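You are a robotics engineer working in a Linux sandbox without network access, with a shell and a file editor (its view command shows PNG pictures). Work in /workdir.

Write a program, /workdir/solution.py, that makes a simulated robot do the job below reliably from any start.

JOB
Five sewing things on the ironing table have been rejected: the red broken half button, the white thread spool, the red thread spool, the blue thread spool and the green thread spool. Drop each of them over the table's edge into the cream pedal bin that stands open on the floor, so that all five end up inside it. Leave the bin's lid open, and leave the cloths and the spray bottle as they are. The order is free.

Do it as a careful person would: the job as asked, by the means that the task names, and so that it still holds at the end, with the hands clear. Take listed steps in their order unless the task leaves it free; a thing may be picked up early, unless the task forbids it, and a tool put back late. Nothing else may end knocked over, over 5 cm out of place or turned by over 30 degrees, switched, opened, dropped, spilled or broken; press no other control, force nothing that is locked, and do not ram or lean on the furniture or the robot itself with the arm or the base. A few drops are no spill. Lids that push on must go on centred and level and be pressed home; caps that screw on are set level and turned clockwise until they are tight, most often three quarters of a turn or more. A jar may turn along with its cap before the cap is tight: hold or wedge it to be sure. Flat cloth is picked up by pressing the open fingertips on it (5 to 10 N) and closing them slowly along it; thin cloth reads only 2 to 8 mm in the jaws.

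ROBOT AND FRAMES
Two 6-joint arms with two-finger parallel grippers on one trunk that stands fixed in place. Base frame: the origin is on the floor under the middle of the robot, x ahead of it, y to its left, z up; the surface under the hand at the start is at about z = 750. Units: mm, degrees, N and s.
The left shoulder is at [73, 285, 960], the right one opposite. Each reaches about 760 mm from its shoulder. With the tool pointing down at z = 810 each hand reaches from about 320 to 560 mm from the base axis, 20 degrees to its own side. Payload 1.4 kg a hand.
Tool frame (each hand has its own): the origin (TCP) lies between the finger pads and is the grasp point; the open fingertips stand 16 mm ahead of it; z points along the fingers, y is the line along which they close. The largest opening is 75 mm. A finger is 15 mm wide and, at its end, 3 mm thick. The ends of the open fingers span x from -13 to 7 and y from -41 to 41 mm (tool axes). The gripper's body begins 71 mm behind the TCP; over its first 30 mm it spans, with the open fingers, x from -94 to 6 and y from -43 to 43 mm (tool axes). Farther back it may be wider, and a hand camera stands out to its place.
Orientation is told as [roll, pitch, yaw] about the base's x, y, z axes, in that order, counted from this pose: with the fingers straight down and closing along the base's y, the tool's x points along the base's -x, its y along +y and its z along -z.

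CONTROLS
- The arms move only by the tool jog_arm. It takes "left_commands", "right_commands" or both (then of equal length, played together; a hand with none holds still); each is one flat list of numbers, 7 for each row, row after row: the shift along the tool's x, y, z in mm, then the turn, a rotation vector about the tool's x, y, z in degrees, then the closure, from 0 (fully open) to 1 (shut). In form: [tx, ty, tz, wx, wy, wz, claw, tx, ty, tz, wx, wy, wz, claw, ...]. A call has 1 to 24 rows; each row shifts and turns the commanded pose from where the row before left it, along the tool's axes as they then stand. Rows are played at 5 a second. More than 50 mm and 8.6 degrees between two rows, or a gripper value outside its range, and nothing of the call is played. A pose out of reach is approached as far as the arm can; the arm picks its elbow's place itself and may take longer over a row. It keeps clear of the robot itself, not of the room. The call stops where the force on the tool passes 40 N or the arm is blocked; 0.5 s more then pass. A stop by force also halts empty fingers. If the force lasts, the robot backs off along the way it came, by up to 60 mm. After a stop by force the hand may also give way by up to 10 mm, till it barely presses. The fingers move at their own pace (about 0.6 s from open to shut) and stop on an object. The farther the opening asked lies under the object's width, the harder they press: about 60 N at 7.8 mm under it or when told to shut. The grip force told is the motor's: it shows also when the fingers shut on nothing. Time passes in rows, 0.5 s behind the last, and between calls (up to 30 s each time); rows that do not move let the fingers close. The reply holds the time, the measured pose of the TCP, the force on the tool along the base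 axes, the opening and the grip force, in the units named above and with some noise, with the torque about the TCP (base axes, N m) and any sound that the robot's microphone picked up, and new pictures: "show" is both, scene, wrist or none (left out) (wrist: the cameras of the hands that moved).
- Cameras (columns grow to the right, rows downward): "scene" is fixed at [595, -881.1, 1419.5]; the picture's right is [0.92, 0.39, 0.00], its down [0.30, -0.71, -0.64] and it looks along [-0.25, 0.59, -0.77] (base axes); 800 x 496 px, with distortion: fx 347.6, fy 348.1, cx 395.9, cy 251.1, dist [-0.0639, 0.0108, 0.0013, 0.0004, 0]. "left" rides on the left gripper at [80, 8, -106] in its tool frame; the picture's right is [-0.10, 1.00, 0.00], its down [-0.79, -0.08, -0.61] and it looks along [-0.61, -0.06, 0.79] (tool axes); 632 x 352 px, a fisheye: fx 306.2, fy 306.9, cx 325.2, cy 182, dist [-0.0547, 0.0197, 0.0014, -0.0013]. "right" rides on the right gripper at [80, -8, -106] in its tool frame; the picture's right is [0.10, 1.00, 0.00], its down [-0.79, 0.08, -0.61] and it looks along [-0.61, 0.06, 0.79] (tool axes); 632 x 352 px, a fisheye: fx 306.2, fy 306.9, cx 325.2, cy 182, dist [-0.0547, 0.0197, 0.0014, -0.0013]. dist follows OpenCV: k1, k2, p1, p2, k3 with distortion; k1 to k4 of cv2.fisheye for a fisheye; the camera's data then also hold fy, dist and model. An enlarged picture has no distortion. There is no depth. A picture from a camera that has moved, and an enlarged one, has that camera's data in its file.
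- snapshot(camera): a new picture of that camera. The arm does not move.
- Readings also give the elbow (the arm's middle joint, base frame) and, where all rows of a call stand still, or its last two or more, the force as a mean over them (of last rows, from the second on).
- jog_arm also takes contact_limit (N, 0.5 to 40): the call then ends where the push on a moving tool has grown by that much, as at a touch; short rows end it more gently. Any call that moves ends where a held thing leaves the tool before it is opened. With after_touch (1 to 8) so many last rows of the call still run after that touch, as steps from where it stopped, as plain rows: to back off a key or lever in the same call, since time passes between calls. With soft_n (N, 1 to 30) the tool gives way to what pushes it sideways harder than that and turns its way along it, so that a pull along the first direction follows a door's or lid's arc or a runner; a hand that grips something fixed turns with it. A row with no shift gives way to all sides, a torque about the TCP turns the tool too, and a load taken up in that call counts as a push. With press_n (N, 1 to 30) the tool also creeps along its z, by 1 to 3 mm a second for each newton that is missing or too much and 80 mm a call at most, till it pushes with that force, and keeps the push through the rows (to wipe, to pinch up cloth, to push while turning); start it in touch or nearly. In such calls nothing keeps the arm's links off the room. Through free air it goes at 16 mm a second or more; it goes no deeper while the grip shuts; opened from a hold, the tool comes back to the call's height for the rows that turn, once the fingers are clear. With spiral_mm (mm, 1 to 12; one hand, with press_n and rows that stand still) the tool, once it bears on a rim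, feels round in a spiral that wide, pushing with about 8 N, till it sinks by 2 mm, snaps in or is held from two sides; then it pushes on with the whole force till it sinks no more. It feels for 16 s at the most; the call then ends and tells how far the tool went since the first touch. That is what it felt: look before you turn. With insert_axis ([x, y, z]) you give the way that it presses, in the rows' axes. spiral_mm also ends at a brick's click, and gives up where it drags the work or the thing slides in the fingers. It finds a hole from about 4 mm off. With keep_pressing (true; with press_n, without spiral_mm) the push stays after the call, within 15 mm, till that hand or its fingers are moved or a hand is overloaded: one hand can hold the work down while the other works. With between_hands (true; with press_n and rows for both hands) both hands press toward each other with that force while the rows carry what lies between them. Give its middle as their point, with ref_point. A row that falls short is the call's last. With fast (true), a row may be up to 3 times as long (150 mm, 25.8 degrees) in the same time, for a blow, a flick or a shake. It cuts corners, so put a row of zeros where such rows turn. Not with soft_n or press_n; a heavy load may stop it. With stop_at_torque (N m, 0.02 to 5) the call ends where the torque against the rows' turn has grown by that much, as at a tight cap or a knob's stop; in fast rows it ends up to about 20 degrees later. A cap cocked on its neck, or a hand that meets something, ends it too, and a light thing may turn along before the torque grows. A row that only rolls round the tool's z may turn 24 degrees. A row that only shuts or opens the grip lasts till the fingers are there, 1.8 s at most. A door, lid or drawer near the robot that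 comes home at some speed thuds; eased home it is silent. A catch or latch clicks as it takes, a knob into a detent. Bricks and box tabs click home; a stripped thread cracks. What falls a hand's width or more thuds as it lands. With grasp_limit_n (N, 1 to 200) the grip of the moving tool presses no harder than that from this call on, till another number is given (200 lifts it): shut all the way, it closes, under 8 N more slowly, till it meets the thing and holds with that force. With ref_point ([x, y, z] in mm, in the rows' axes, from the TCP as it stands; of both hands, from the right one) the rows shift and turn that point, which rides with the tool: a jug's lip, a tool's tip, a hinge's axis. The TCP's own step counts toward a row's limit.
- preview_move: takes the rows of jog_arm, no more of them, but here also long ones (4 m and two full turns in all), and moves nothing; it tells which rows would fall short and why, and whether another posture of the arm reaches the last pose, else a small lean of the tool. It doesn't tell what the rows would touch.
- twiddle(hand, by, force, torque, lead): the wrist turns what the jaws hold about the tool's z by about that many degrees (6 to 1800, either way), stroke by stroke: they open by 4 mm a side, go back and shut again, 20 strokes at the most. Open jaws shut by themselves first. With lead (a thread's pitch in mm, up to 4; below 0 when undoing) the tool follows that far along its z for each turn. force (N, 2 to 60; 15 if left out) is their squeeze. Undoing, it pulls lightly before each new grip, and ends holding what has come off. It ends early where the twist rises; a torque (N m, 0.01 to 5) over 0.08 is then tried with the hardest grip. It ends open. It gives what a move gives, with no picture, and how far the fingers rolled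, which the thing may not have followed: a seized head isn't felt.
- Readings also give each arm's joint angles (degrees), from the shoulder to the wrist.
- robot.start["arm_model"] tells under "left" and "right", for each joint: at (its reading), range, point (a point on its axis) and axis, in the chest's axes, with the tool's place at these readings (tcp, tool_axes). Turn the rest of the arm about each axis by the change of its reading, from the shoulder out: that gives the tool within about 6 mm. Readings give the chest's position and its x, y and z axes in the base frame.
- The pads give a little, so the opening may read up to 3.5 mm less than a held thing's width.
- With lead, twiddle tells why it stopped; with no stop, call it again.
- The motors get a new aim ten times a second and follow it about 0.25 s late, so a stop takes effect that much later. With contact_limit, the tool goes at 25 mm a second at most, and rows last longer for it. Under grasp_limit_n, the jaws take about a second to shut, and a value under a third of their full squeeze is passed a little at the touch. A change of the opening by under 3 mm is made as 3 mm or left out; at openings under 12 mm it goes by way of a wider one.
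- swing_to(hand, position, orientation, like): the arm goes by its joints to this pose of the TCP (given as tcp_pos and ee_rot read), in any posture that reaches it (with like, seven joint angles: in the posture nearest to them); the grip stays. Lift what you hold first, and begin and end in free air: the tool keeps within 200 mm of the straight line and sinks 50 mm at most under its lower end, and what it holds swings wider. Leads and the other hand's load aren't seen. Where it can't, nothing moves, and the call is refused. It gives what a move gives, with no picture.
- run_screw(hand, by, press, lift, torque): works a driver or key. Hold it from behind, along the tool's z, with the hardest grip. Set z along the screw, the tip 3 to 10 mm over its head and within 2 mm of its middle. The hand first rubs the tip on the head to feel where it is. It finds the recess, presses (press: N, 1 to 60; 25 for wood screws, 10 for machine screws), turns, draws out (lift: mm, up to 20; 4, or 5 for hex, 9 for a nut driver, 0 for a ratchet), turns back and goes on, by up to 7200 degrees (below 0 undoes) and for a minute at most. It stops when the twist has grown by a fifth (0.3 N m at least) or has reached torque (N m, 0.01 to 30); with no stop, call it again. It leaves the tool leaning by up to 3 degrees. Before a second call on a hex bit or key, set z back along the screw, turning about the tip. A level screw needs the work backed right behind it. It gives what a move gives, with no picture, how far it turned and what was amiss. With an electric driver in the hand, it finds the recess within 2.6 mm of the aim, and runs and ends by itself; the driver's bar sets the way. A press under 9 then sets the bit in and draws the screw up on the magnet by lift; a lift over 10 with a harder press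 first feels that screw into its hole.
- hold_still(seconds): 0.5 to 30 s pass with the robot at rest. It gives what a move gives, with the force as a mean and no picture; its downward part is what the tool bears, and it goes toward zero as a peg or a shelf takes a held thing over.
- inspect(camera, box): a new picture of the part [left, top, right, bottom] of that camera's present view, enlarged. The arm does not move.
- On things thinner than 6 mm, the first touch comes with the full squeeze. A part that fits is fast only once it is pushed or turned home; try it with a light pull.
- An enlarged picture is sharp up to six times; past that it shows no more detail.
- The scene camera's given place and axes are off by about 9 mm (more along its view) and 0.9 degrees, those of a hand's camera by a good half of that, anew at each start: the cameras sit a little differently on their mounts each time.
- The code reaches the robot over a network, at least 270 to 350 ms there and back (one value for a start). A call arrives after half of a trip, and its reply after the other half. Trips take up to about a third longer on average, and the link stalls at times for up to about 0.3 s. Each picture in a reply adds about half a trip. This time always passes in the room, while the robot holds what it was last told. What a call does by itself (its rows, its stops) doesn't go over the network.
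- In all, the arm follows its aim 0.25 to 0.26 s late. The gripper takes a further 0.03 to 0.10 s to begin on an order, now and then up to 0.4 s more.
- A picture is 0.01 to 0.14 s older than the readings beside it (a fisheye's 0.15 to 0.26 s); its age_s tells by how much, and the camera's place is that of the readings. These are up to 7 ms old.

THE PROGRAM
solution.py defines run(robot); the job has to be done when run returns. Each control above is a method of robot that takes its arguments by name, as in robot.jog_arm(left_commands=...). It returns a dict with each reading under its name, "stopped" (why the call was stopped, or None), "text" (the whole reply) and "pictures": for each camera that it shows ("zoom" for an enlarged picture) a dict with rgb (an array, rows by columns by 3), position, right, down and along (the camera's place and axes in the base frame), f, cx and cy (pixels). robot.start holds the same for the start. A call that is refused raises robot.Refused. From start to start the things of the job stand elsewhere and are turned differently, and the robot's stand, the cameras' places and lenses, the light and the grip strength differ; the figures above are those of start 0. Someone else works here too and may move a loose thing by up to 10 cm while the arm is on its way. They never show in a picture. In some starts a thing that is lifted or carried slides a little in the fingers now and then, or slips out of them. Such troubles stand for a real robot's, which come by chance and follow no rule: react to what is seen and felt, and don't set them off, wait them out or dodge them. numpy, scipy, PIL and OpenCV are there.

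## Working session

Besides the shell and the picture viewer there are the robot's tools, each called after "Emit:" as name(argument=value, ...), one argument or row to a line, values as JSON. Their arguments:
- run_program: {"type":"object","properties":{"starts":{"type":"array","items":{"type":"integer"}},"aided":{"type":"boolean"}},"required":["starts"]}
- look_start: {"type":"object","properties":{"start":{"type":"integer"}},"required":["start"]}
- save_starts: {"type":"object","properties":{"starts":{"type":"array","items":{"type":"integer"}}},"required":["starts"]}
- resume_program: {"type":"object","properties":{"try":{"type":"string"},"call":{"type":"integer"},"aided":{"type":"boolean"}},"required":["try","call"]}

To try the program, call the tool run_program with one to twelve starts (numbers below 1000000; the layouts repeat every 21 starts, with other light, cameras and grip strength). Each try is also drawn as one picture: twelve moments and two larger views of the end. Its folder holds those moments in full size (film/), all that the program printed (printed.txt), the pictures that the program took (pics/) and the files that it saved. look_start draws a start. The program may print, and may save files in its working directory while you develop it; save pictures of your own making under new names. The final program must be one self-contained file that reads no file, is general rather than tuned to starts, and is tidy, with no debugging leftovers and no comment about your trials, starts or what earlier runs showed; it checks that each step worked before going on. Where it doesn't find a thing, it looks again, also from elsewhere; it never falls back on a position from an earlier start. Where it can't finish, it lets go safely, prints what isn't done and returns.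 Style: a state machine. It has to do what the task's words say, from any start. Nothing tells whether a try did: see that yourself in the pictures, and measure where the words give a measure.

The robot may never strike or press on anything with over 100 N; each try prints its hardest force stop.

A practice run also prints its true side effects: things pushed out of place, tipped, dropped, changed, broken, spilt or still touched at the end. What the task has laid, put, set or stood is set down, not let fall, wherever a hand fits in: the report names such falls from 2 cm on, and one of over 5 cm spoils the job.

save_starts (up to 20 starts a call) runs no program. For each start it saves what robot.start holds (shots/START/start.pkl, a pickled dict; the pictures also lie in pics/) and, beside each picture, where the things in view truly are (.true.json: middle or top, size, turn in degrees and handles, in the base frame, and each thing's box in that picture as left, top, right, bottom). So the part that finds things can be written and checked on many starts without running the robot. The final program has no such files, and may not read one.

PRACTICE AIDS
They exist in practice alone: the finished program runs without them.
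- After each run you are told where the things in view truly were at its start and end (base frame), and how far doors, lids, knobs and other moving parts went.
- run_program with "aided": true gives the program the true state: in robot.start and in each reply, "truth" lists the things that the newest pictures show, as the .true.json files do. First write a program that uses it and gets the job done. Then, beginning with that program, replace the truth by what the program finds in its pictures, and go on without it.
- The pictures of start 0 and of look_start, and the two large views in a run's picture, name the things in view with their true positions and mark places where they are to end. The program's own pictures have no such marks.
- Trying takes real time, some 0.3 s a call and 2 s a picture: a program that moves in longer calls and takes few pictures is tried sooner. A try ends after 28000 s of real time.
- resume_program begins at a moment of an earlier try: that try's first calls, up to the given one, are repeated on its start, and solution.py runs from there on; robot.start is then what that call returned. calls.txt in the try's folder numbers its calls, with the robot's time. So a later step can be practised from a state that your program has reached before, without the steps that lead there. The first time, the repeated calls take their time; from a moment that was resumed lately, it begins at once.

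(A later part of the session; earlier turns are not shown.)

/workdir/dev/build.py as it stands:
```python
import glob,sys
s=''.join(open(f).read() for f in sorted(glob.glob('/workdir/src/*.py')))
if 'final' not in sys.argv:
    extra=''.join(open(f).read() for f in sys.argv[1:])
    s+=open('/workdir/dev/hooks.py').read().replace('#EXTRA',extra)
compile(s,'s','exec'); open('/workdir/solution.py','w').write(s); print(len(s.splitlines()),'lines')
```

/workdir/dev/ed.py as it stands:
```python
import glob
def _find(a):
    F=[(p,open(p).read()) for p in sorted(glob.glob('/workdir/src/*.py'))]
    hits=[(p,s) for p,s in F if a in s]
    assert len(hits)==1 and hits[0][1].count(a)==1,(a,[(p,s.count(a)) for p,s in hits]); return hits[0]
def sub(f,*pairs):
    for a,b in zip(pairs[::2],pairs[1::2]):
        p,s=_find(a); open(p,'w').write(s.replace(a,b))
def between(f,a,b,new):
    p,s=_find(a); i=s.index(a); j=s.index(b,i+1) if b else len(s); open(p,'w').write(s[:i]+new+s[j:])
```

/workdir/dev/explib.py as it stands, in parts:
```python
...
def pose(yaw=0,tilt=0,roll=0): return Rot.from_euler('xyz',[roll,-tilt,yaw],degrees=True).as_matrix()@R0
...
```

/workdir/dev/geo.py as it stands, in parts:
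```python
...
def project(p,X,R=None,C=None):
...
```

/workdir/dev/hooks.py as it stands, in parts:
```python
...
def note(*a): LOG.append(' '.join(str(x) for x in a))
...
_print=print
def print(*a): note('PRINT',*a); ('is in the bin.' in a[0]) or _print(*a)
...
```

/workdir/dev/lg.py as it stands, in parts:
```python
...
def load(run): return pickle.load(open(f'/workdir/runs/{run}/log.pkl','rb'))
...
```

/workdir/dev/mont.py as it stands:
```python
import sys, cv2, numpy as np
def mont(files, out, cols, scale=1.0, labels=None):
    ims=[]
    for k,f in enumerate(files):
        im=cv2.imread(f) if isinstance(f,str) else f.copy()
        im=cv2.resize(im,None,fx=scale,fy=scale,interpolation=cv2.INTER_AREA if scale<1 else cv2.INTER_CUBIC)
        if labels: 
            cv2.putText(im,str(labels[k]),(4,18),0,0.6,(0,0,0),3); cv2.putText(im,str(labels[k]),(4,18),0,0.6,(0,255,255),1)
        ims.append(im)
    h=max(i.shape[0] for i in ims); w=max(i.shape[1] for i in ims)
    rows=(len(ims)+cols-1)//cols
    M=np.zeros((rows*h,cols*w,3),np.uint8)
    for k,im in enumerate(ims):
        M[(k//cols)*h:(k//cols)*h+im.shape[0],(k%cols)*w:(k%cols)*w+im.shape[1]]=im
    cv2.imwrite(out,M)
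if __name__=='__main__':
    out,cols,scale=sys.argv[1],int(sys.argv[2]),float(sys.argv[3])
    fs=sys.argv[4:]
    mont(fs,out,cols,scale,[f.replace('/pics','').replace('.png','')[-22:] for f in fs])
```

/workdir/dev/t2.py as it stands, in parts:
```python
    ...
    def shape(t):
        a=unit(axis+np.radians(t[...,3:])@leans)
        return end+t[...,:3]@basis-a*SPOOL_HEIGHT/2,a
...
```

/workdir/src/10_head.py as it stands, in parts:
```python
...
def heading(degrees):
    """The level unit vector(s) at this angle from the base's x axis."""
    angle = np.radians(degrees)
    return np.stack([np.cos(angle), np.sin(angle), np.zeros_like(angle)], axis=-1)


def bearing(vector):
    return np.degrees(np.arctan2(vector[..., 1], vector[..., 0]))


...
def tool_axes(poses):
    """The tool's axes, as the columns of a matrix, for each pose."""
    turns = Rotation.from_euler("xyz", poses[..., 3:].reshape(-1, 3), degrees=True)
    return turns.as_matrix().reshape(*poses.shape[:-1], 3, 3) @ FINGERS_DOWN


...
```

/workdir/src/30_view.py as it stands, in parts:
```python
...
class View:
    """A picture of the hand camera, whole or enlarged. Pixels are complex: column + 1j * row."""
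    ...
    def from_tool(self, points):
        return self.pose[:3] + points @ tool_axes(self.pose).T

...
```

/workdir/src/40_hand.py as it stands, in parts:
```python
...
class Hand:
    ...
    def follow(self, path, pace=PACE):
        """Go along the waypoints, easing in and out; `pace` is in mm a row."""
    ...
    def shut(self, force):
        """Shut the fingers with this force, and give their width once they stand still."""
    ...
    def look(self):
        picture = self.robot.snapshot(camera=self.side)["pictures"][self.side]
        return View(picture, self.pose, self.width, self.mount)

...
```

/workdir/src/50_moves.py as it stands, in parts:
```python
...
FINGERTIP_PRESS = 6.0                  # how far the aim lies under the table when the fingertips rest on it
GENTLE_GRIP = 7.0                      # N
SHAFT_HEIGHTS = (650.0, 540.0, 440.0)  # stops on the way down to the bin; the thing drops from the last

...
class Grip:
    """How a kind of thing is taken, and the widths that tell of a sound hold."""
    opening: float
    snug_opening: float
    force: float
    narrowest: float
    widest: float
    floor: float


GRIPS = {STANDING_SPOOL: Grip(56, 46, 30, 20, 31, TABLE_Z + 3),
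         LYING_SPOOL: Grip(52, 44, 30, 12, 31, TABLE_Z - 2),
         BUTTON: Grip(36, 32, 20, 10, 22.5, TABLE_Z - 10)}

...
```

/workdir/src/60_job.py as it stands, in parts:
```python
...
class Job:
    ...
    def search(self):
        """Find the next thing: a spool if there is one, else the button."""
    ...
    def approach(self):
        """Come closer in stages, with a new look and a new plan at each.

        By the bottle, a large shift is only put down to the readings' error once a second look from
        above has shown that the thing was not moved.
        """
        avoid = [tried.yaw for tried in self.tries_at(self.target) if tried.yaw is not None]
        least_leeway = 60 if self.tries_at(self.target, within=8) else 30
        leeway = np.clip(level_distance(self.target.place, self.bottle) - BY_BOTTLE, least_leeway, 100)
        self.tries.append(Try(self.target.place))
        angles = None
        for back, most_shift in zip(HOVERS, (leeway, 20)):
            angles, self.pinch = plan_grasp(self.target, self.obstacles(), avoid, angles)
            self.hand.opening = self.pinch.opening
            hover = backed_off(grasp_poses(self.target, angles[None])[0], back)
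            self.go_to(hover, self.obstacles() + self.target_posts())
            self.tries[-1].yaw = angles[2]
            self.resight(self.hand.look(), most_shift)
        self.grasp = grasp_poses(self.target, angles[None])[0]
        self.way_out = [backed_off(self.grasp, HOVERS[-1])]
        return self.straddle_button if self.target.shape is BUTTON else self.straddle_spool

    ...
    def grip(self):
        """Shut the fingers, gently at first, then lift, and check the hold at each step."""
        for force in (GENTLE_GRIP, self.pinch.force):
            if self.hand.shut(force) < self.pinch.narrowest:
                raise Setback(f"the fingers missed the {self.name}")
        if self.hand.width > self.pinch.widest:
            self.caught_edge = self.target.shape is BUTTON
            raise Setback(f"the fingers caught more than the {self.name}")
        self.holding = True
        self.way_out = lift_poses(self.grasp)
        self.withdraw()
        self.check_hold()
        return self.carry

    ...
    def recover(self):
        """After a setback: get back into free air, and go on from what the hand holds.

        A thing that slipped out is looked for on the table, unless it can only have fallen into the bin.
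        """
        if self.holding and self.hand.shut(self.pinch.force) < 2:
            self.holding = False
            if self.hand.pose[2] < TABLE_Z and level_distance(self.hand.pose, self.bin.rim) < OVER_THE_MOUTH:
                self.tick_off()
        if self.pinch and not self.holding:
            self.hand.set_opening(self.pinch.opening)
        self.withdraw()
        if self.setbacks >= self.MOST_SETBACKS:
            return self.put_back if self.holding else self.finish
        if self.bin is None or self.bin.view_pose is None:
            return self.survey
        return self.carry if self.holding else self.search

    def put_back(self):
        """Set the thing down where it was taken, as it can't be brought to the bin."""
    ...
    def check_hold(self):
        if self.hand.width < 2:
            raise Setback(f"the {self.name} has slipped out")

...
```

View /workdir/view/creep.png

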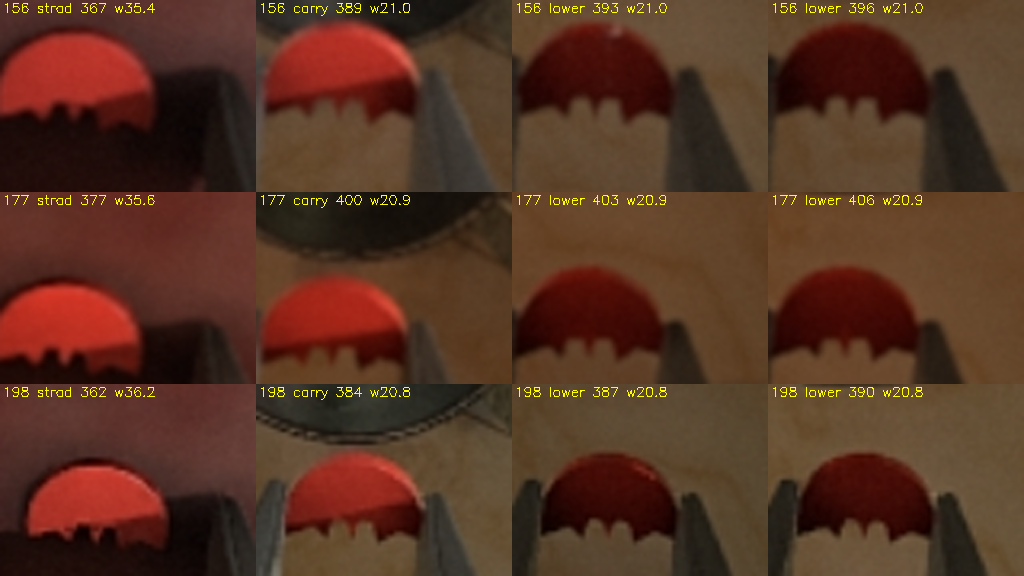

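```bash
cd /workdir/dev; cat > mk_slip.py <<'E'
import pickle,numpy as np,sys
L=pickle.load(open('/workdir/runs/020_start135/log.pkl','rb'))
R=L[142][1]['right_commands']+L[143][1]['right_commands']
open('/workdir/solution.py','w').write(f'''
import pickle,numpy as np,cv2
R={R!r}
def run(robot):
    n=[0]
    def z(a):
        p=robot.inspect(camera='right',box=[290,120,370,200])['pictures']['zoom']['rgb']
        cv2.imwrite(f'z{{n[0]:02d}}.png',p[...,::-1]); n[0]+=1
        q=p.astype(float); m=(q[...,0]>2.6*q[...,1]+10)&(q[...,0]>2.6*q[...,2]+10); ys,xs=np.nonzero(m); k=80/p.shape[0]
        print(n[0]-1,a['time'],np.round(a['right_tcp_pos']),a['right_grip_width'],(round(xs.mean()*k,1),round(ys.mean()*k,1),round(len(xs)*k*k)) if len(xs) else None,a['stopped'] or '')
    z(robot.start)
'''+sys.stdin.read())
E
python mk_slip.py <<'E'
    for _ in range(2): z(robot.hold_still(seconds=12))
    for i in range(0,len(R),21):
        a=robot.jog_arm(right_commands=R[i:i+21]); z(a)
        if a['right_grip_width']<5: break
E
```

```text
(no output)
```

Emit:
resume_program(
  try="020_start135",
  call=141,
)

```text
start 135: the program ran to its end; ended at 405 s after 29 calls; force stops 0; side effects: broken button is still touched; picture: runs/022_start135/film.png
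truly, at the start (base frame, mm): thread spool middle [276.0, -393.0, 771.0], turned 129.0 degrees; pedal bin middle [260.0, -590.0, 172.0], turned 148.0 degrees; thread spool middle [421.0, -203.0, 771.0], turned -161.0 degrees; thread spool middle [299.0, -192.0, 771.0], turned 52.0 degrees; thread spool middle [232.0, -136.0, 771.0], turned 82.0 degrees; broken half button middle [265.0, -162.0, 752.0], turned 49.0 degrees; water spray bottle trigger middle [375.0, -467.0, 930.0], turned to -0.0 degrees (shut 0.0, open 20.0); water spray bottle middle [354.0, -445.0, 862.0], turned 135.0 degrees; yellow duster middle [435.0, -363.0, 753.0], its own corners [[438.0, -263.0, 753.0], [339.0, -357.0, 754.0], [430.0, -460.0, 753.0], [529.0, -365.0, 755.0]], 100% lying open; blue tray cloth middle [525.0, -473.0, 752.0], its own corners [[544.0, -359.0, 751.0], [535.0, -368.0, 752.0], [543.0, -368.0, 753.0], [548.0, -372.0, 753.0]], 26% lying open
truly, at the end (base frame, mm): thread spool middle [217.0, -523.0, 38.0], turned 42.0 degrees; pedal bin middle [260.0, -590.0, 172.0], turned 148.0 degrees; thread spool middle [304.0, -626.0, 38.0], turned 36.0 degrees; thread spool middle [324.0, -667.0, 45.0], turned 108.0 degrees; thread spool middle [350.0, -593.0, 38.0], turned -138.0 degrees; broken half button middle [274.0, -611.0, 827.0], turned 70.0 degrees; water spray bottle middle [354.0, -445.0, 862.0], turned 135.0 degrees; water spray bottle trigger middle [375.0, -467.0, 930.0], turned to -0.0 degrees (shut 0.0, open 20.0); blue tray cloth middle [525.0, -473.0, 752.0], its own corners [[544.0, -359.0, 751.0], [535.0, -368.0, 752.0], [543.0, -368.0, 753.0], [548.0, -372.0, 753.0]], 26% lying open; yellow duster middle [435.0, -363.0, 753.0], its own corners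 [[438.0, -263.0, 753.0], [339.0, -357.0, 754.0], [430.0, -460.0, 753.0], [529.0, -365.0, 755.0]], 100% lying open; pedal bin lid middle [182.0, -715.0, 474.0], turned to 94.0 degrees (shut 0.0, open 94.0)
truly, parts that move: water spray bottle trigger turns from 0 (shut) to 20 (open) degrees: -0 at the start, -0 to -0 on the way, -0 at the end; pedal bin lid turns from 0 (shut) to 94 (open) degrees: 94 at the start, 94 to 94 on the way, 94 at the end
0 354.4 [ 264. -155.  823.] 21.1 (np.float64(41.5), np.float64(34.2), 766) 
1 367.8 [ 265. -156.  825.] 21.1 (np.float64(41.5), np.float64(34.4), 748) 
2 381.2 [ 266. -155.  825.] 21.1 (np.float64(41.5), np.float64(34.5), 728) 
3 383.2 [ 267. -174.  827.] 21.1 (np.float64(41.5), np.float64(33.5), 848) 
4 385.2 [ 267. -203.  827.] 21.1 (np.float64(41.1), np.float64(35.0), 685) 
5 387.1 [ 266. -234.  826.] 21.1 (np.float64(41.5), np.float64(35.2), 642) 
6 389.1 [ 257. -308.  838.] 21.1 (np.float64(41.8), np.float64(31.6), 868) 
7 391.0 [ 239. -410.  852.] 21.1 (np.float64(42.1), np.float64(31.8), 852) 
8 393.1 [ 227. -452.  856.] 21.1 (np.float64(42.4), np.float64(30.9), 936) 
9 395.1 [ 235. -486.  853.] 21.1 (np.float64(42.2), np.float64(32.2), 834) 
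10 397.0 [ 245. -521.  849.] 21.1 (np.float64(42.2), np.float64(31.7), 873) 
11 399.0 [ 255. -557.  846.] 21.1 (np.float64(42.2), np.float64(31.5), 887) 
12 400.9 [ 265. -593.  842.] 21.1 (np.float64(42.2), np.float64(31.2), 909) 
13 402.9 [ 273. -625.  838.] 21.1 (np.float64(42.2), np.float64(31.0), 922) 
14 404.5 [ 274. -628.  838.] 21.1 (np.float64(42.2), np.float64(31.0), 915)
```

```bash
cd /workdir/dev; python - <<'E'
import cv2,numpy as np
ims=[cv2.resize(cv2.imread(f'/workdir/runs/022_start135/z{i:02d}.png'),(400,400)) for i in (0,5,6,8,12,14)]
cv2.imwrite('/workdir/view/slip135.png',np.vstack([np.hstack(ims[:3]),np.hstack(ims[3:])]))
E
python mk_slip.py <<'E'
    a=robot.jog_arm(right_commands=[0,0,0,0,0,0,0.5]); print(a['right_tcp_pos'],a['right_grip_width']); robot.hold_still(seconds=2)
E
```

```text
(no output)
```

Emit:
resume_program(
  try="022_start135",
  call=168,
)

```text
start 135: the program ran to its end; ended at 408 s after 3 calls; force stops 0; side effects: broken button was dropped, not set down; picture: runs/023_start135/film.png
truly, at the start (base frame, mm): thread spool middle [276.0, -393.0, 771.0], turned 129.0 degrees; pedal bin middle [260.0, -590.0, 172.0], turned 148.0 degrees; thread spool middle [421.0, -203.0, 771.0], turned -161.0 degrees; thread spool middle [299.0, -192.0, 771.0], turned 52.0 degrees; thread spool middle [232.0, -136.0, 771.0], turned 82.0 degrees; broken half button middle [265.0, -162.0, 752.0], turned 49.0 degrees; water spray bottle trigger middle [375.0, -467.0, 930.0], turned to -0.0 degrees (shut 0.0, open 20.0); water spray bottle middle [354.0, -445.0, 862.0], turned 135.0 degrees; yellow duster middle [435.0, -363.0, 753.0], its own corners [[438.0, -263.0, 753.0], [339.0, -357.0, 754.0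], [430.0, -460.0, 753.0], [529.0, -365.0, 755.0]], 100% lying open; blue tray cloth middle [525.0, -473.0, 752.0], its own corners [[544.0, -359.0, 751.0], [535.0, -368.0, 752.0], [543.0, -368.0, 753.0], [548.0, -372.0, 753.0]], 26% lying open
truly, at the end (base frame, mm): thread spool middle [217.0, -523.0, 38.0], turned 42.0 degrees; pedal bin middle [260.0, -590.0, 172.0], turned 148.0 degrees; thread spool middle [305.0, -625.0, 38.0], turned 36.0 degrees; thread spool middle [324.0, -667.0, 45.0], turned 108.0 degrees; thread spool middle [350.0, -593.0, 38.0], turned -138.0 degrees; broken half button middle [272.0, -607.0, 26.0], turned 46.0 degrees; water spray bottle middle [354.0, -445.0, 862.0], turned 135.0 degrees; water spray bottle trigger middle [375.0, -467.0, 930.0], turned to -0.0 degrees (shut 0.0, open 20.0); blue tray cloth middle [525.0, -473.0, 752.0], its own corners [[544.0, -359.0, 751.0], [535.0, -368.0, 752.0], [543.0, -368.0, 753.0], [548.0, -372.0, 753.0]], 26% lying open; yellow duster middle [435.0, -363.0, 753.0], its own corners [[438.0, -263.0, 753.0], [339.0, -357.0, 754.0], [430.0, -460.0, 753.0], [529.0, -365.0, 755.0]], 100% lying open; pedal bin lid middle [182.0, -715.0, 474.0], turned to 94.0 degrees (shut 0.0, open 94.0)
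truly, parts that move: water spray bottle trigger turns from 0 (shut) to 20 (open) degrees: -0 at the start, -0 to -0 on the way, -0 at the end; pedal bin lid turns from 0 (shut) to 94 (open) degrees: 94 at the start, 94 to 94 on the way, 94 at the end
0 403.3 [ 273. -625.  838.] 21.1 (np.float64(42.5), np.float64(26.1), 932) 
[273.1, -625.8, 838.4] 38.0
```

View /workdir/view/slip135.png

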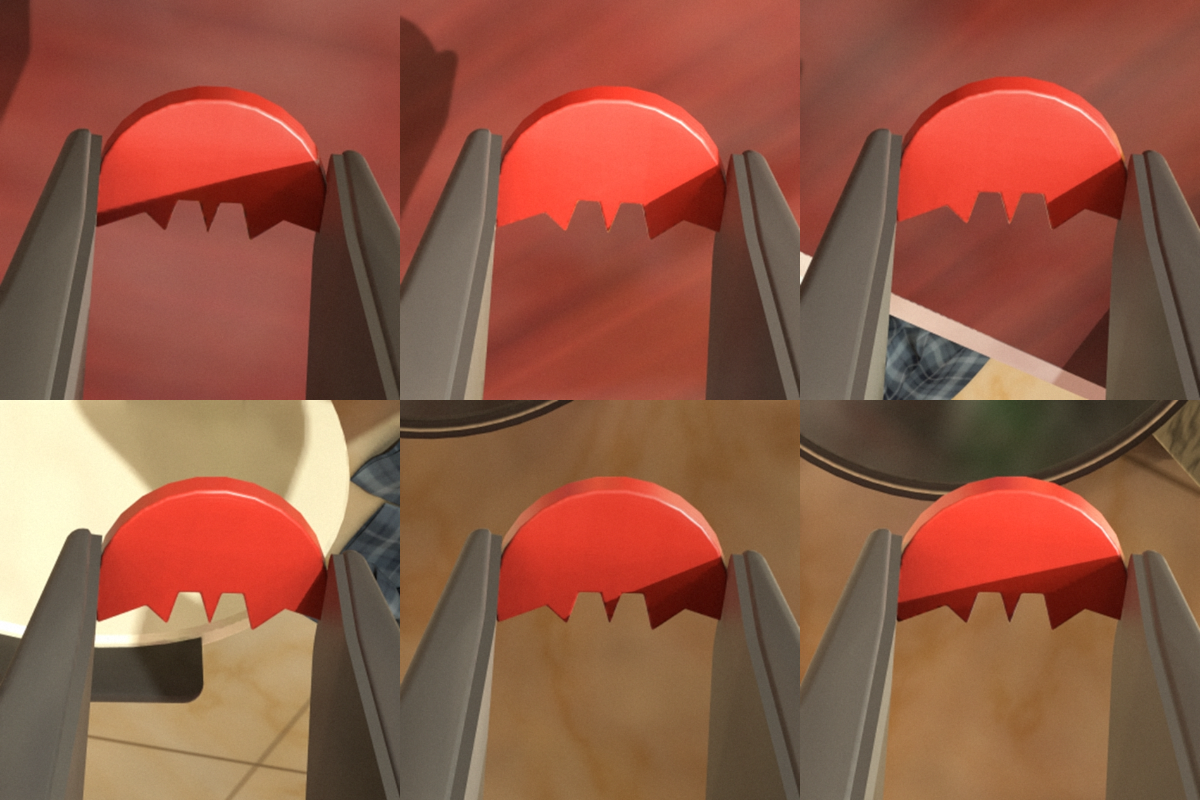

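```bash
cd /workdir/dev; python - <<'E'
import cv2,numpy as np
ims=[cv2.resize(cv2.imread(f'/workdir/runs/{r}_start135/z{i:02d}.png'),(420,420)) for r,i in (('022',0),('022',14),('023',0))]
cv2.imwrite('/workdir/view/slip135.png',np.hstack(ims))
E
tail -8 ../runs/022_start135/calls.txt; tail -8 ../runs/023_start135/calls.txt
```

```text
163 399.0 s jog_arm
164 399.3 s inspect
165 400.9 s jog_arm
166 401.3 s inspect
167 402.9 s jog_arm
168 403.3 s inspect
169 404.5 s jog_arm
170 404.8 s inspect
164 399.3 s inspect
165 400.9 s jog_arm
166 401.3 s inspect
167 402.9 s jog_arm
168 403.3 s inspect
169 403.8 s inspect
170 405.0 s jog_arm
171 407.9 s hold_still
```

View /workdir/view/slip135.png

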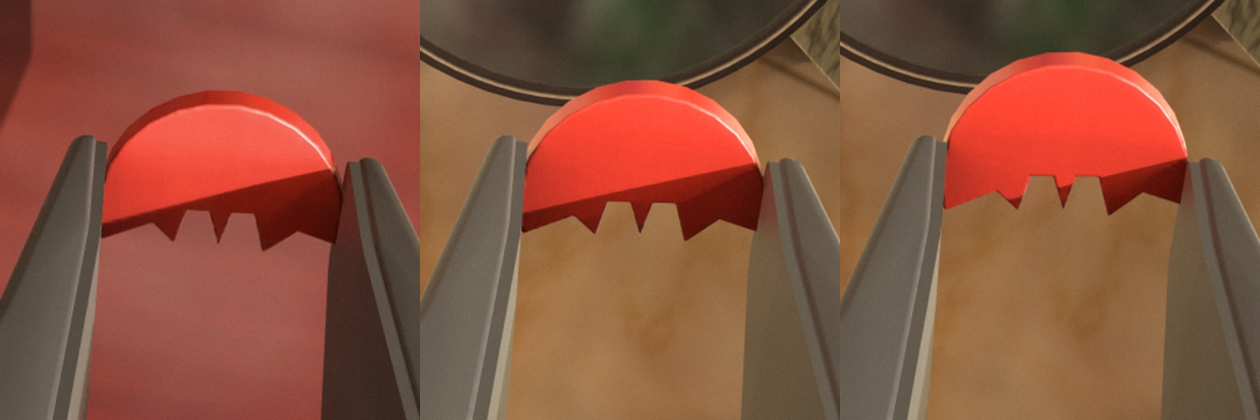

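```bash
cd /workdir/dev; cat > y2.py <<'E'
from lg import *
import re
for run in sys.argv[1:]:
    try: L=load(run)
    except Exception as e: print(run,'unreadable'); continue
    txt=open(f'/workdir/runs/{run}/log.txt').read()
    m=re.search(r'find_mount \[(.*?)\]',txt); mount=np.array(m.group(1).split(),float) if m else np.zeros(3)
    groups=[]; 
    for i,(tag,k,r) in enumerate(L):
        if 'right_tcp_pos' in r: pose=np.r_[r['right_tcp_pos'],r['right_ee_rot']]; w=r['right_grip_width']
        p=(r.get('pictures') or {}).get('right')
        if p is None: continue
        v=View(p,pose,w,mount)
        if tag.startswith('straddle'): 
            if groups and len(groups[-1])==2: groups.pop()
            groups.append([tag,v])
        elif tag in('carry','lower') and groups: groups[-1].append(v)
    out=[]
    for tag,v0,*vs in groups:
        res=[]
        for v in vs:
            # work in a frame in which the tool has the pose of the grasp
            A=tool_axes(v0.pose)@tool_axes(v.pose).T
            pic=dict(v.picture); pic['position']=v0.pose[:3]+A@(np.array(v.picture['position'])-v.pose[:3])
            for key in('right','down','along'): pic[key]=A@np.array(v.picture[key])
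            u=View(pic,v0.pose,v.opening,mount)
            if 'button' in tag: s=fit(u,BUTTON,u.from_tool(np.array([0,0,12.])),6)
            else: s=fit(u,STANDING_SPOOL,v0.pose[:3]+13*UP,8)
            px=u.project(s.place); res.append((px,s.score))
        if res: out.append(tag[9]+':'+','.join(f'{(p-res[0][0]).imag:.0f}' +('?' if sc<0.3 else '') for p,sc in res[1:])+(f' row{res[0][0].imag-u.project(u.from_tool(np.array([0,0,12.]))).imag:.1f}' if 'button' in tag else ''))
    print(run,' | '.join(out))
E
python y2.py $(ls -la ../runs/*/log.pkl | awk '$5>3e7{print $9}' | cut -d/ -f3) 2>&1 | tail -30
```

```text
Traceback (most recent call last):
  File "/workdir/dev/y2.py", line 6, in <module>
    txt=open(f'/workdir/runs/{run}/log.txt').read()
        ~~~~^^^^^^^^^^^^^^^^^^^^^^^^^^^^^^^^
FileNotFoundError: [Errno 2] No such file or directory: '/workdir/runs/005_start19/log.txt'
```

```bash
cd /workdir/dev; sed -i "s|txt=open(f'/workdir/runs/{run}/log.txt').read()|fn=f'/workdir/runs/{run}/log.txt'; txt=open(fn).read() if os.path.exists(fn) else ''|" y2.py; python y2.py $(ls -la ../runs/*/log.pkl | awk '$5>3e7{print $9}' | cut -d/ -f3) 2>&1 | tail -30
```

```text
005_start19 
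009_start0 s:0,1 | s:-0,-0 | s:-0,-0 | s:0,-0
009_start14 s:-1,-1 | s:-0,-0 | s:5,5 | s:0,0
011_start6 
014_start43 s:-11?,-0 | s:-0,-0 | s:0,0 | s:-0,-0 | b:-1,-2 row-4.8
014_start45 s:0,0 | s:0,0 | s:0,0 | s:0,0 | b:0,-1 row-3.1
014_start46 s:0,-0 | s:-7,-1 | s:-1,9 | s:-0,-1 | b:-1,-1 row-12.4
014_start50 s:0,0 | s:0,0 | s:-0,-0 | s:1,1 | b:1,1 row-5.4
015_start42 s:-0,0 | s:-0,0 | s:-0,0 | s:-0,-0 | b:-3,-2 row-9.0
015_start44 s:4,4 | s:0,0 | s:-0,-0 | s:-0,-0 | b:2?,-0 row-6.5
015_start47 s:0,-0 | s:-0,-0 | s:0,0 | s:0,-0 | b:1,0 row-4.0
015_start53 s:0,0 | s:0,-0 | s:-0,-0 | s:0,-0 | b:1,1 row-1.3
015_start56 s:0,0 | s:0,-0 | s:4,4 | s:-0,0 | b:-0?,-0? row-4.2
019_start114 s:0,-0 | s:-0,-0 | s:0,-0 | s:5,5 | b:0,0 row-5.7
019_start135 s:0,0 | s:0,0? | s:0,0 | b:0,0 row-5.7
020_start135 s:0,0 | s:0,-0 | s:0,0 | s:0,-0?
020_start156 s:0,-11? | s:0,0 | s:-0,0 | s:-0,-0 | b:0,-0 row-3.9
020_start177 s:-0,1 | s:4,4 | s:-0,-0 | s:-0,-0 | b:-2,-2 row-4.1
020_start198 s:0,-0 | s:0,0 | s:0,0? | s:-0,-0 | b:-0,-0 row-3.1
```

```bash
cd /workdir/dev; cat > y1.py <<'E'
from lg import *
rows=[]
for run in sys.argv[1:]:
    L=load(run); ims=[]; t=0; inb=False; w=0
    for i,(tag,k,r) in enumerate(L):
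        if 'time' in r: t=r['time']; w=r.get('right_grip_width',w)
        if tag=='straddle_button': inb=True
        if tag=='search': inb=False
        p=(r.get('pictures') or {}).get('right')
        if inb and p is not None and tag in('straddle_button','carry','lower'):
            im=cv2.resize(p['rgb'][115:185,268:358,::-1],None,fx=2.4,fy=2.4,interpolation=cv2.INTER_CUBIC)
            im=np.uint8(255*(im/255.)**0.6)
            cv2.putText(im,f'{run[9:]} {tag[:5]} w{w}',(2,12),0,0.45,(0,255,255),1); ims.append(im)
    ims=[ims[-4],ims[-3],ims[-1]]
    rows.append(np.hstack(ims))
h=len(rows)//2
cv2.imwrite('/workdir/view/creep.png',np.hstack([np.vstack(rows[:h]),np.vstack(rows[h:2*h])]))
E
python y1.py 014_start43 014_start45 014_start46 014_start50 015_start42 015_start44 015_start47 015_start53 015_start56 019_start114
```

```text
(no output)
```

View /workdir/view/creep.png

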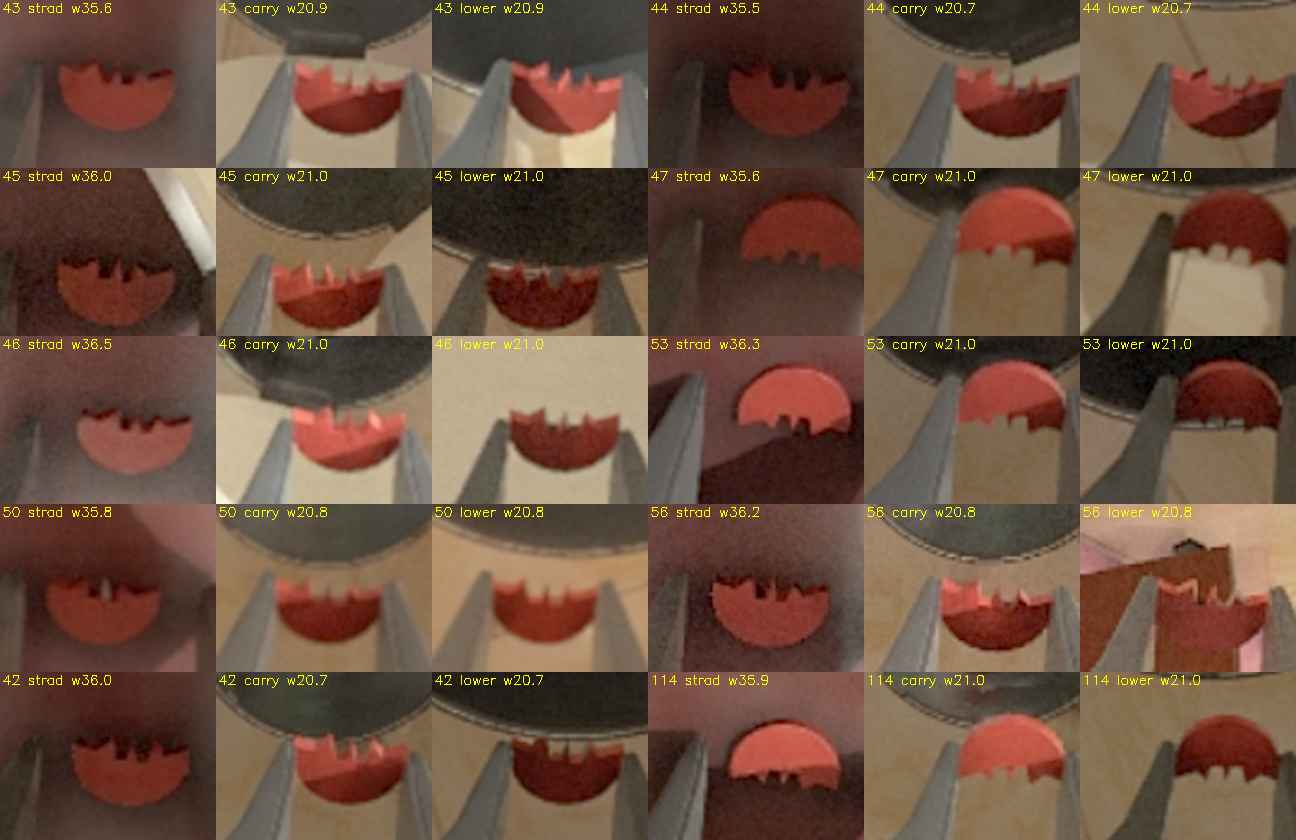

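```bash
cd /workdir/dev; cat > mk_hold.py <<'E'
import pickle,numpy as np,sys
L=pickle.load(open('/workdir/runs/020_start135/log.pkl','rb'))
lift=L[141][1]['right_commands']; F=float(sys.argv[1])
open('/workdir/solution.py','w').write(f'''
import numpy as np,cv2
def run(robot):
    n=[0]; out=[]
    def z(a):
        p=robot.inspect(camera='right',box=[290,120,370,200])['pictures']['zoom']['rgb']
        cv2.imwrite(f'z{{n[0]:02d}}.png',p[...,::-1]); n[0]+=1
        q=p.astype(float); m=(q[...,0]>190)&(q[...,0]>2*q[...,1]); k=80/p.shape[0]; ys=np.nonzero(m.sum(1)>12)[0]
        out.append(f"{{a['time']:.0f}}s:{{ys[0]*k if len(ys) else -1:.1f}}/w{{a['right_grip_width']}}")
    robot.jog_arm(right_commands=[0,0,0,0,0,0,1],grasp_limit_n={F}); robot.hold_still(seconds=0.5)
    z(robot.jog_arm(right_commands={lift!r}))
    for leg in range(14):
        s=1 if leg%2==0 else -1
        a=robot.jog_arm(right_commands=[v for k in (1,2,3,3,2,1) for v in (-7*k*s,-9*k*s,0,0,0,0,1)]); z(a)
        if a['right_grip_width']<5: break
    print(*out)
''')
E
python mk_hold.py 20
```

```text
(no output)
```

Emit:
resume_program(
  try="020_start135",
  call=138,
)

```text
start 135: the program ran to its end; ended at 369 s after 14 calls; force stops 0; side effects: none; picture: runs/024_start135/film.png
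truly, at the start (base frame, mm): thread spool middle [276.0, -393.0, 771.0], turned 129.0 degrees; pedal bin middle [260.0, -590.0, 172.0], turned 148.0 degrees; thread spool middle [421.0, -203.0, 771.0], turned -161.0 degrees; thread spool middle [299.0, -192.0, 771.0], turned 52.0 degrees; thread spool middle [232.0, -136.0, 771.0], turned 82.0 degrees; broken half button middle [265.0, -162.0, 752.0], turned 49.0 degrees; water spray bottle trigger middle [375.0, -467.0, 930.0], turned to -0.0 degrees (shut 0.0, open 20.0); water spray bottle middle [354.0, -445.0, 862.0], turned 135.0 degrees; yellow duster middle [435.0, -363.0, 753.0], its own corners [[438.0, -263.0, 753.0], [339.0, -357.0, 754.0], [430.0, -460.0, 753.0], [529.0, -365.0, 755.0]], 100% lying open; blue tray cloth middle [525.0, -473.0, 752.0], its own corners [[544.0, -359.0, 751.0], [535.0, -368.0, 752.0], [543.0, -368.0, 753.0], [548.0, -372.0, 753.0]], 26% lying open
truly, at the end (base frame, mm): thread spool middle [217.0, -523.0, 38.0], turned 42.0 degrees; pedal bin middle [260.0, -590.0, 172.0], turned 148.0 degrees; thread spool middle [304.0, -626.0, 38.0], turned 36.0 degrees; thread spool middle [324.0, -667.0, 45.0], turned 108.0 degrees; thread spool middle [350.0, -593.0, 38.0], turned -138.0 degrees; broken half button middle [263.0, -260.0, 752.0], turned 43.0 degrees; water spray bottle middle [354.0, -445.0, 862.0], turned 135.0 degrees; yellow duster middle [435.0, -363.0, 753.0], its own corners [[438.0, -263.0, 753.0], [339.0, -357.0, 754.0], [430.0, -460.0, 753.0], [529.0, -365.0, 755.0]], 100% lying open; water spray bottle trigger middle [375.0, -467.0, 930.0], turned to -0.0 degrees (shut 0.0, open 20.0); blue tray cloth middle [525.0, -473.0, 752.0], its own corners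 [[544.0, -359.0, 751.0], [535.0, -368.0, 752.0], [543.0, -368.0, 753.0], [548.0, -372.0, 753.0]], 26% lying open; handkerchief middle [637.0, -248.0, 751.0], its own corners [[640.0, -68.0, 751.0], [466.0, -229.0, 752.0], [628.0, -410.0, 752.0], [803.0, -249.0, 751.0]], 100% lying open
truly, parts that move: water spray bottle trigger turns from 0 (shut) to 20 (open) degrees: -0 at the start, -0 to -0 on the way, -0 at the end; pedal bin lid turns from 0 (shut) to 94 (open) degrees: 94 at the start, 94 to 94 on the way, 94 at the end; pedal turns from 0 (shut) to 6 (open) degrees: -0 at the start, -0 to -0 on the way, -0 at the end
354s:15.6/w21.1 357s:15.8/w21.1 360s:15.6/w21.1 362s:11.5/w21.1 365s:11.4/w21.1 368s:-1.0/w0.2
```

```bash
cd /workdir/dev; python mk_hold.py 55
```

```text
(no output)
```

Emit:
resume_program(
  try="020_start135",
  call=138,
)

```text
start 135: the program ran to its end; ended at 391 s after 32 calls; force stops 0; side effects: broken button is still touched; picture: runs/025_start135/film.png
truly, at the start (base frame, mm): thread spool middle [276.0, -393.0, 771.0], turned 129.0 degrees; pedal bin middle [260.0, -590.0, 172.0], turned 148.0 degrees; thread spool middle [421.0, -203.0, 771.0], turned -161.0 degrees; thread spool middle [299.0, -192.0, 771.0], turned 52.0 degrees; thread spool middle [232.0, -136.0, 771.0], turned 82.0 degrees; broken half button middle [265.0, -162.0, 752.0], turned 49.0 degrees; water spray bottle trigger middle [375.0, -467.0, 930.0], turned to -0.0 degrees (shut 0.0, open 20.0); water spray bottle middle [354.0, -445.0, 862.0], turned 135.0 degrees; yellow duster middle [435.0, -363.0, 753.0], its own corners [[438.0, -263.0, 753.0], [339.0, -357.0, 754.0], [430.0, -460.0, 753.0], [529.0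, -365.0, 755.0]], 100% lying open; blue tray cloth middle [525.0, -473.0, 752.0], its own corners [[544.0, -359.0, 751.0], [535.0, -368.0, 752.0], [543.0, -368.0, 753.0], [548.0, -372.0, 753.0]], 26% lying open
truly, at the end (base frame, mm): pedal bin middle [260.0, -590.0, 172.0], turned 148.0 degrees; thread spool middle [304.0, -626.0, 38.0], turned 36.0 degrees; thread spool middle [324.0, -667.0, 45.0], turned 108.0 degrees; thread spool middle [350.0, -593.0, 38.0], turned -138.0 degrees; broken half button middle [267.0, -167.0, 811.0], turned 53.0 degrees; yellow duster middle [435.0, -363.0, 753.0], its own corners [[438.0, -263.0, 753.0], [339.0, -357.0, 754.0], [430.0, -460.0, 753.0], [529.0, -365.0, 755.0]], 100% lying open; water spray bottle middle [354.0, -445.0, 862.0], turned 135.0 degrees; water spray bottle trigger middle [375.0, -467.0, 930.0], turned to -0.0 degrees (shut 0.0, open 20.0); handkerchief middle [637.0, -248.0, 751.0], its own corners [[640.0, -68.0, 751.0], [466.0, -229.0, 752.0], [628.0, -410.0, 752.0], [803.0, -249.0, 751.0]], 100% lying open; blue tray cloth middle [525.0, -473.0, 752.0], its own corners [[544.0, -359.0, 751.0], [535.0, -368.0, 752.0], [543.0, -368.0, 753.0], [548.0, -372.0, 753.0]], 26% lying open
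truly, parts that move: water spray bottle trigger turns from 0 (shut) to 20 (open) degrees: -0 at the start, -0 to -0 on the way, -0 at the end
354s:17.7/w20.5 357s:17.5/w20.5 360s:17.5/w20.5 362s:17.6/w20.5 365s:17.3/w20.5 367s:10.4/w20.5 370s:17.6/w20.5 373s:17.0/w20.5 375s:17.3/w20.5 378s:17.3/w20.5 380s:17.3/w20.5 383s:17.5/w20.5 385s:17.8/w20.5 388s:17.5/w20.5 390s:17.2/w20.5
```

```bash
cd /workdir/dev; python - <<'E'
import cv2,numpy as np
ims=[cv2.resize(cv2.imread(f'/workdir/runs/{r}_start135/z{i:02d}.png'),(300,300)) for r,i in (('024',0),('024',4),('025',0),('025',5),('025',14))]
cv2.imwrite('/workdir/view/slip135.png',np.hstack(ims))
E
python mk_hold.py 40; cat ex_button.py; cat ex_far.py
```

```text
_pg=plan_grasp; NARROW=False
def plan_grasp(thing,posts,avoid,near=None):
    return _pg(thing,posts,[thing.turn,thing.turn+180]*2 if NARROW and thing.shape is BUTTON else avoid,near)
_run=Job.run
_search=Job.search
def search(self):
    global NARROW
    if self.to_do==[BUTTON_NAME] and not hasattr(self,'res'):
        self.res=[]
        for k in range(6):
            NARROW=k%2==1; self.tries=[]; n=len(self.robot.log); state=lambda:_search(self)
            try:
                while state.__name__ not in('carry','finish'): state=state()
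                r=state.__name__
            except Setback as e:
                note('SETBACK',e); r=str(e)[:28]; self.recover()
            self.res.append(f'{"WN"[k%2]} {r} w{self.hand.width} {len(self.robot.log)-n}')
            if self.holding:
                self.grasp[5]-=15*(k%2)*np.sign(self.grasp[5]-bearing(self.grasp[:3]-SHOULDER)); self.put_back()
            if r=='finish': break
        _print(self.res); NARROW=False; self.tries=[]
    return _search(self)
Job.search=search
_carry=Job.carry
def carry(self):
    done=self.__dict__.setdefault('far_done',[])
    kind=self.target.shape is BUTTON
    if kind in done: return _carry(self)
    done.append(kind); self.robot.tag='far'
    b=bearing(self.bottle-SHOULDER)
    swing=58 if b>5 else 36
    far=np.r_[(SHOULDER+(660 if kind else 675)*heading(swing))[:2],self.target.shape.z]
    th=Sighting(self.target.shape,far,swing+180); a=plan_grasp(th,self.obstacles(),[])
    g=shifted(grasp_poses(th,a[None])[0],(12 if kind else 8)*UP)
    try:
        self.go_to(shifted(backed_off(g,50),12*UP),self.obstacles()); self.hand.follow([g],10)
    except Setback as e: note('SETBACK',e)
    self.hand.set_opening(60); self.hand.wait(1); self.holding=False; self.tries=[]
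    self.way_out=[backed_off(self.hand.pose,80)]; self.withdraw(); _print('put at',far,a)
    return self.search
Job.carry=carry
```

View /workdir/view/slip135.png

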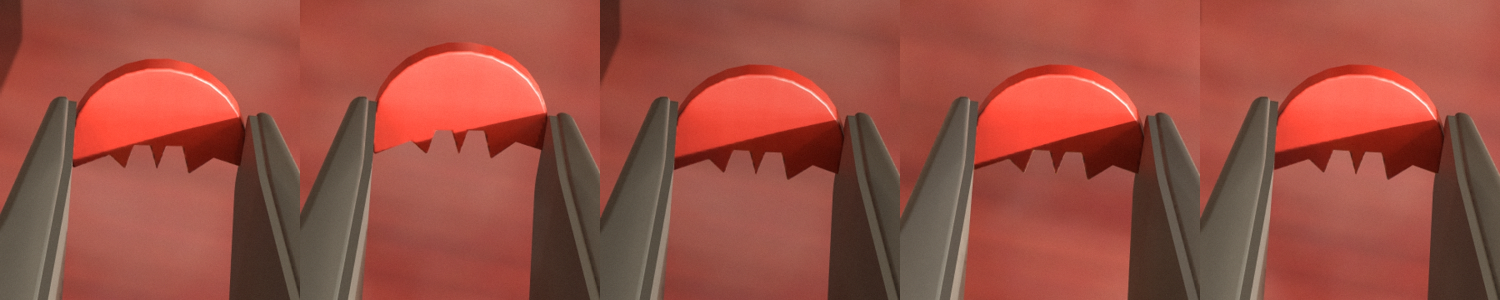

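Emit:
resume_program(
  try="020_start135",
  call=138,
)

```text
start 135: the program ran to its end; ended at 391 s after 32 calls; force stops 0; side effects: broken button is still touched; picture: runs/026_start135/film.png
truly, at the start (base frame, mm): thread spool middle [276.0, -393.0, 771.0], turned 129.0 degrees; pedal bin middle [260.0, -590.0, 172.0], turned 148.0 degrees; thread spool middle [421.0, -203.0, 771.0], turned -161.0 degrees; thread spool middle [299.0, -192.0, 771.0], turned 52.0 degrees; thread spool middle [232.0, -136.0, 771.0], turned 82.0 degrees; broken half button middle [265.0, -162.0, 752.0], turned 49.0 degrees; water spray bottle trigger middle [375.0, -467.0, 930.0], turned to -0.0 degrees (shut 0.0, open 20.0); water spray bottle middle [354.0, -445.0, 862.0], turned 135.0 degrees; yellow duster middle [435.0, -363.0, 753.0], its own corners [[438.0, -263.0, 753.0], [339.0, -357.0, 754.0], [430.0, -460.0, 753.0], [529.0, -365.0, 755.0]], 100% lying open; blue tray cloth middle [525.0, -473.0, 752.0], its own corners [[544.0, -359.0, 751.0], [535.0, -368.0, 752.0], [543.0, -368.0, 753.0], [548.0, -372.0, 753.0]], 26% lying open
truly, at the end (base frame, mm): pedal bin middle [260.0, -590.0, 172.0], turned 148.0 degrees; thread spool middle [304.0, -626.0, 38.0], turned 36.0 degrees; thread spool middle [324.0, -667.0, 45.0], turned 108.0 degrees; thread spool middle [350.0, -593.0, 38.0], turned -138.0 degrees; broken half button middle [267.0, -167.0, 811.0], turned 53.0 degrees; yellow duster middle [435.0, -363.0, 753.0], its own corners [[438.0, -263.0, 753.0], [339.0, -357.0, 754.0], [430.0, -460.0, 753.0], [529.0, -365.0, 755.0]], 100% lying open; water spray bottle middle [354.0, -445.0, 862.0], turned 135.0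 degrees; water spray bottle trigger middle [375.0, -467.0, 930.0], turned to -0.0 degrees (shut 0.0, open 20.0); handkerchief middle [637.0, -248.0, 751.0], its own corners [[640.0, -68.0, 751.0], [466.0, -229.0, 752.0], [628.0, -410.0, 752.0], [803.0, -249.0, 751.0]], 100% lying open; blue tray cloth middle [525.0, -473.0, 752.0], its own corners [[544.0, -359.0, 751.0], [535.0, -368.0, 752.0], [543.0, -368.0, 753.0], [548.0, -372.0, 753.0]], 26% lying open
truly, parts that move: water spray bottle trigger turns from 0 (shut) to 20 (open) degrees: -0 at the start, -0 to -0 on the way, -0 at the end
354s:17.7/w20.7 357s:17.5/w20.7 360s:17.3/w20.7 362s:17.6/w20.7 365s:17.3/w20.7 367s:11.8/w20.7 370s:17.6/w20.7 372s:17.3/w20.7 375s:17.3/w20.7 378s:17.5/w20.7 380s:17.3/w20.7 383s:17.5/w20.7 385s:17.8/w20.7 388s:17.5/w20.7 390s:17.3/w20.7
```

```bash
cd /workdir/dev; cp -r ../src src_v2; cat > edit.py <<'E'
from ed import *
sub('',
'GENTLE_GRIP = 7.0                      # N\n','GENTLE_GRIP, FIRM_GRIP = 7.0, 45.0     # N\n',
'    snug_opening: float\n    force: float\n','    snug_opening: float\n',
'Grip(56, 46, 30, 20, 31,','Grip(56, 46, 20, 31,',
'Grip(52, 44, 30, 12, 31,','Grip(52, 44, 12, 31,',
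'Grip(36, 32, 20, 10, 22.5,','Grip(36, 32, 10, 22.5,',
'for force in (GENTLE_GRIP, self.pinch.force):','for force in (GENTLE_GRIP, FIRM_GRIP):',
'self.hand.shut(self.pinch.force) < 2','self.hand.shut(FIRM_GRIP) < 2')
E
python edit.py; grep -n "force" ../src/*.py
cat > ex_button.py <<'E'
_pg=plan_grasp; NARROW=False
def plan_grasp(thing,posts,avoid,near=None):
    return _pg(thing,posts,[thing.turn,thing.turn+180]*2 if NARROW and thing.shape is BUTTON else avoid,near)
_search=Job.search
def search(self):
    global NARROW
    if self.to_do==[BUTTON_NAME] and not hasattr(self,'res'):
        self.res=[]
        for k in range(6):
            NARROW=k in(3,5); self.tries=[]; n=len(self.robot.log); state=lambda:_search(self)
            try:
                while state.__name__ not in('carry','finish'): state=state()
                r=state.__name__
                if r=='carry':
                    a=self.hand.aim.copy(); d=np.r_[40*heading(bearing(a[:3]-SHOULDER)+90),0,0,8]
                    for _ in range(2): self.hand.follow([a+d,a,a+d,a])
                    self.check_hold(); self.hand.look()
            except Setback as e:
                note('SETBACK',e); r=str(e)[:40]; self.recover()
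            self.res.append(f'{"WN"[NARROW]} {r} w{self.hand.width} p{self.grasp[4]:.0f}')
            if self.holding:
                self.grasp[5]-=15*np.sign(self.grasp[5]-bearing(self.grasp[:3]-SHOULDER)); self.put_back()
            if r=='finish': break
        _print(self.res); NARROW=False; self.tries=[]
    return _search(self)
Job.search=search
E
python build.py ex_button.py
```

```text
../src/40_hand.py:84:    def shut(self, force):
../src/40_hand.py:85:        """Shut the fingers with this force, and give their width once they stand still."""
../src/40_hand.py:86:        self.set_opening(0, grasp_limit_n=force)
../src/60_job.py:176:        for force in (GENTLE_GRIP, FIRM_GRIP):
../src/60_job.py:177:            if self.hand.shut(force) < self.pinch.narrowest:
1391 lines
```

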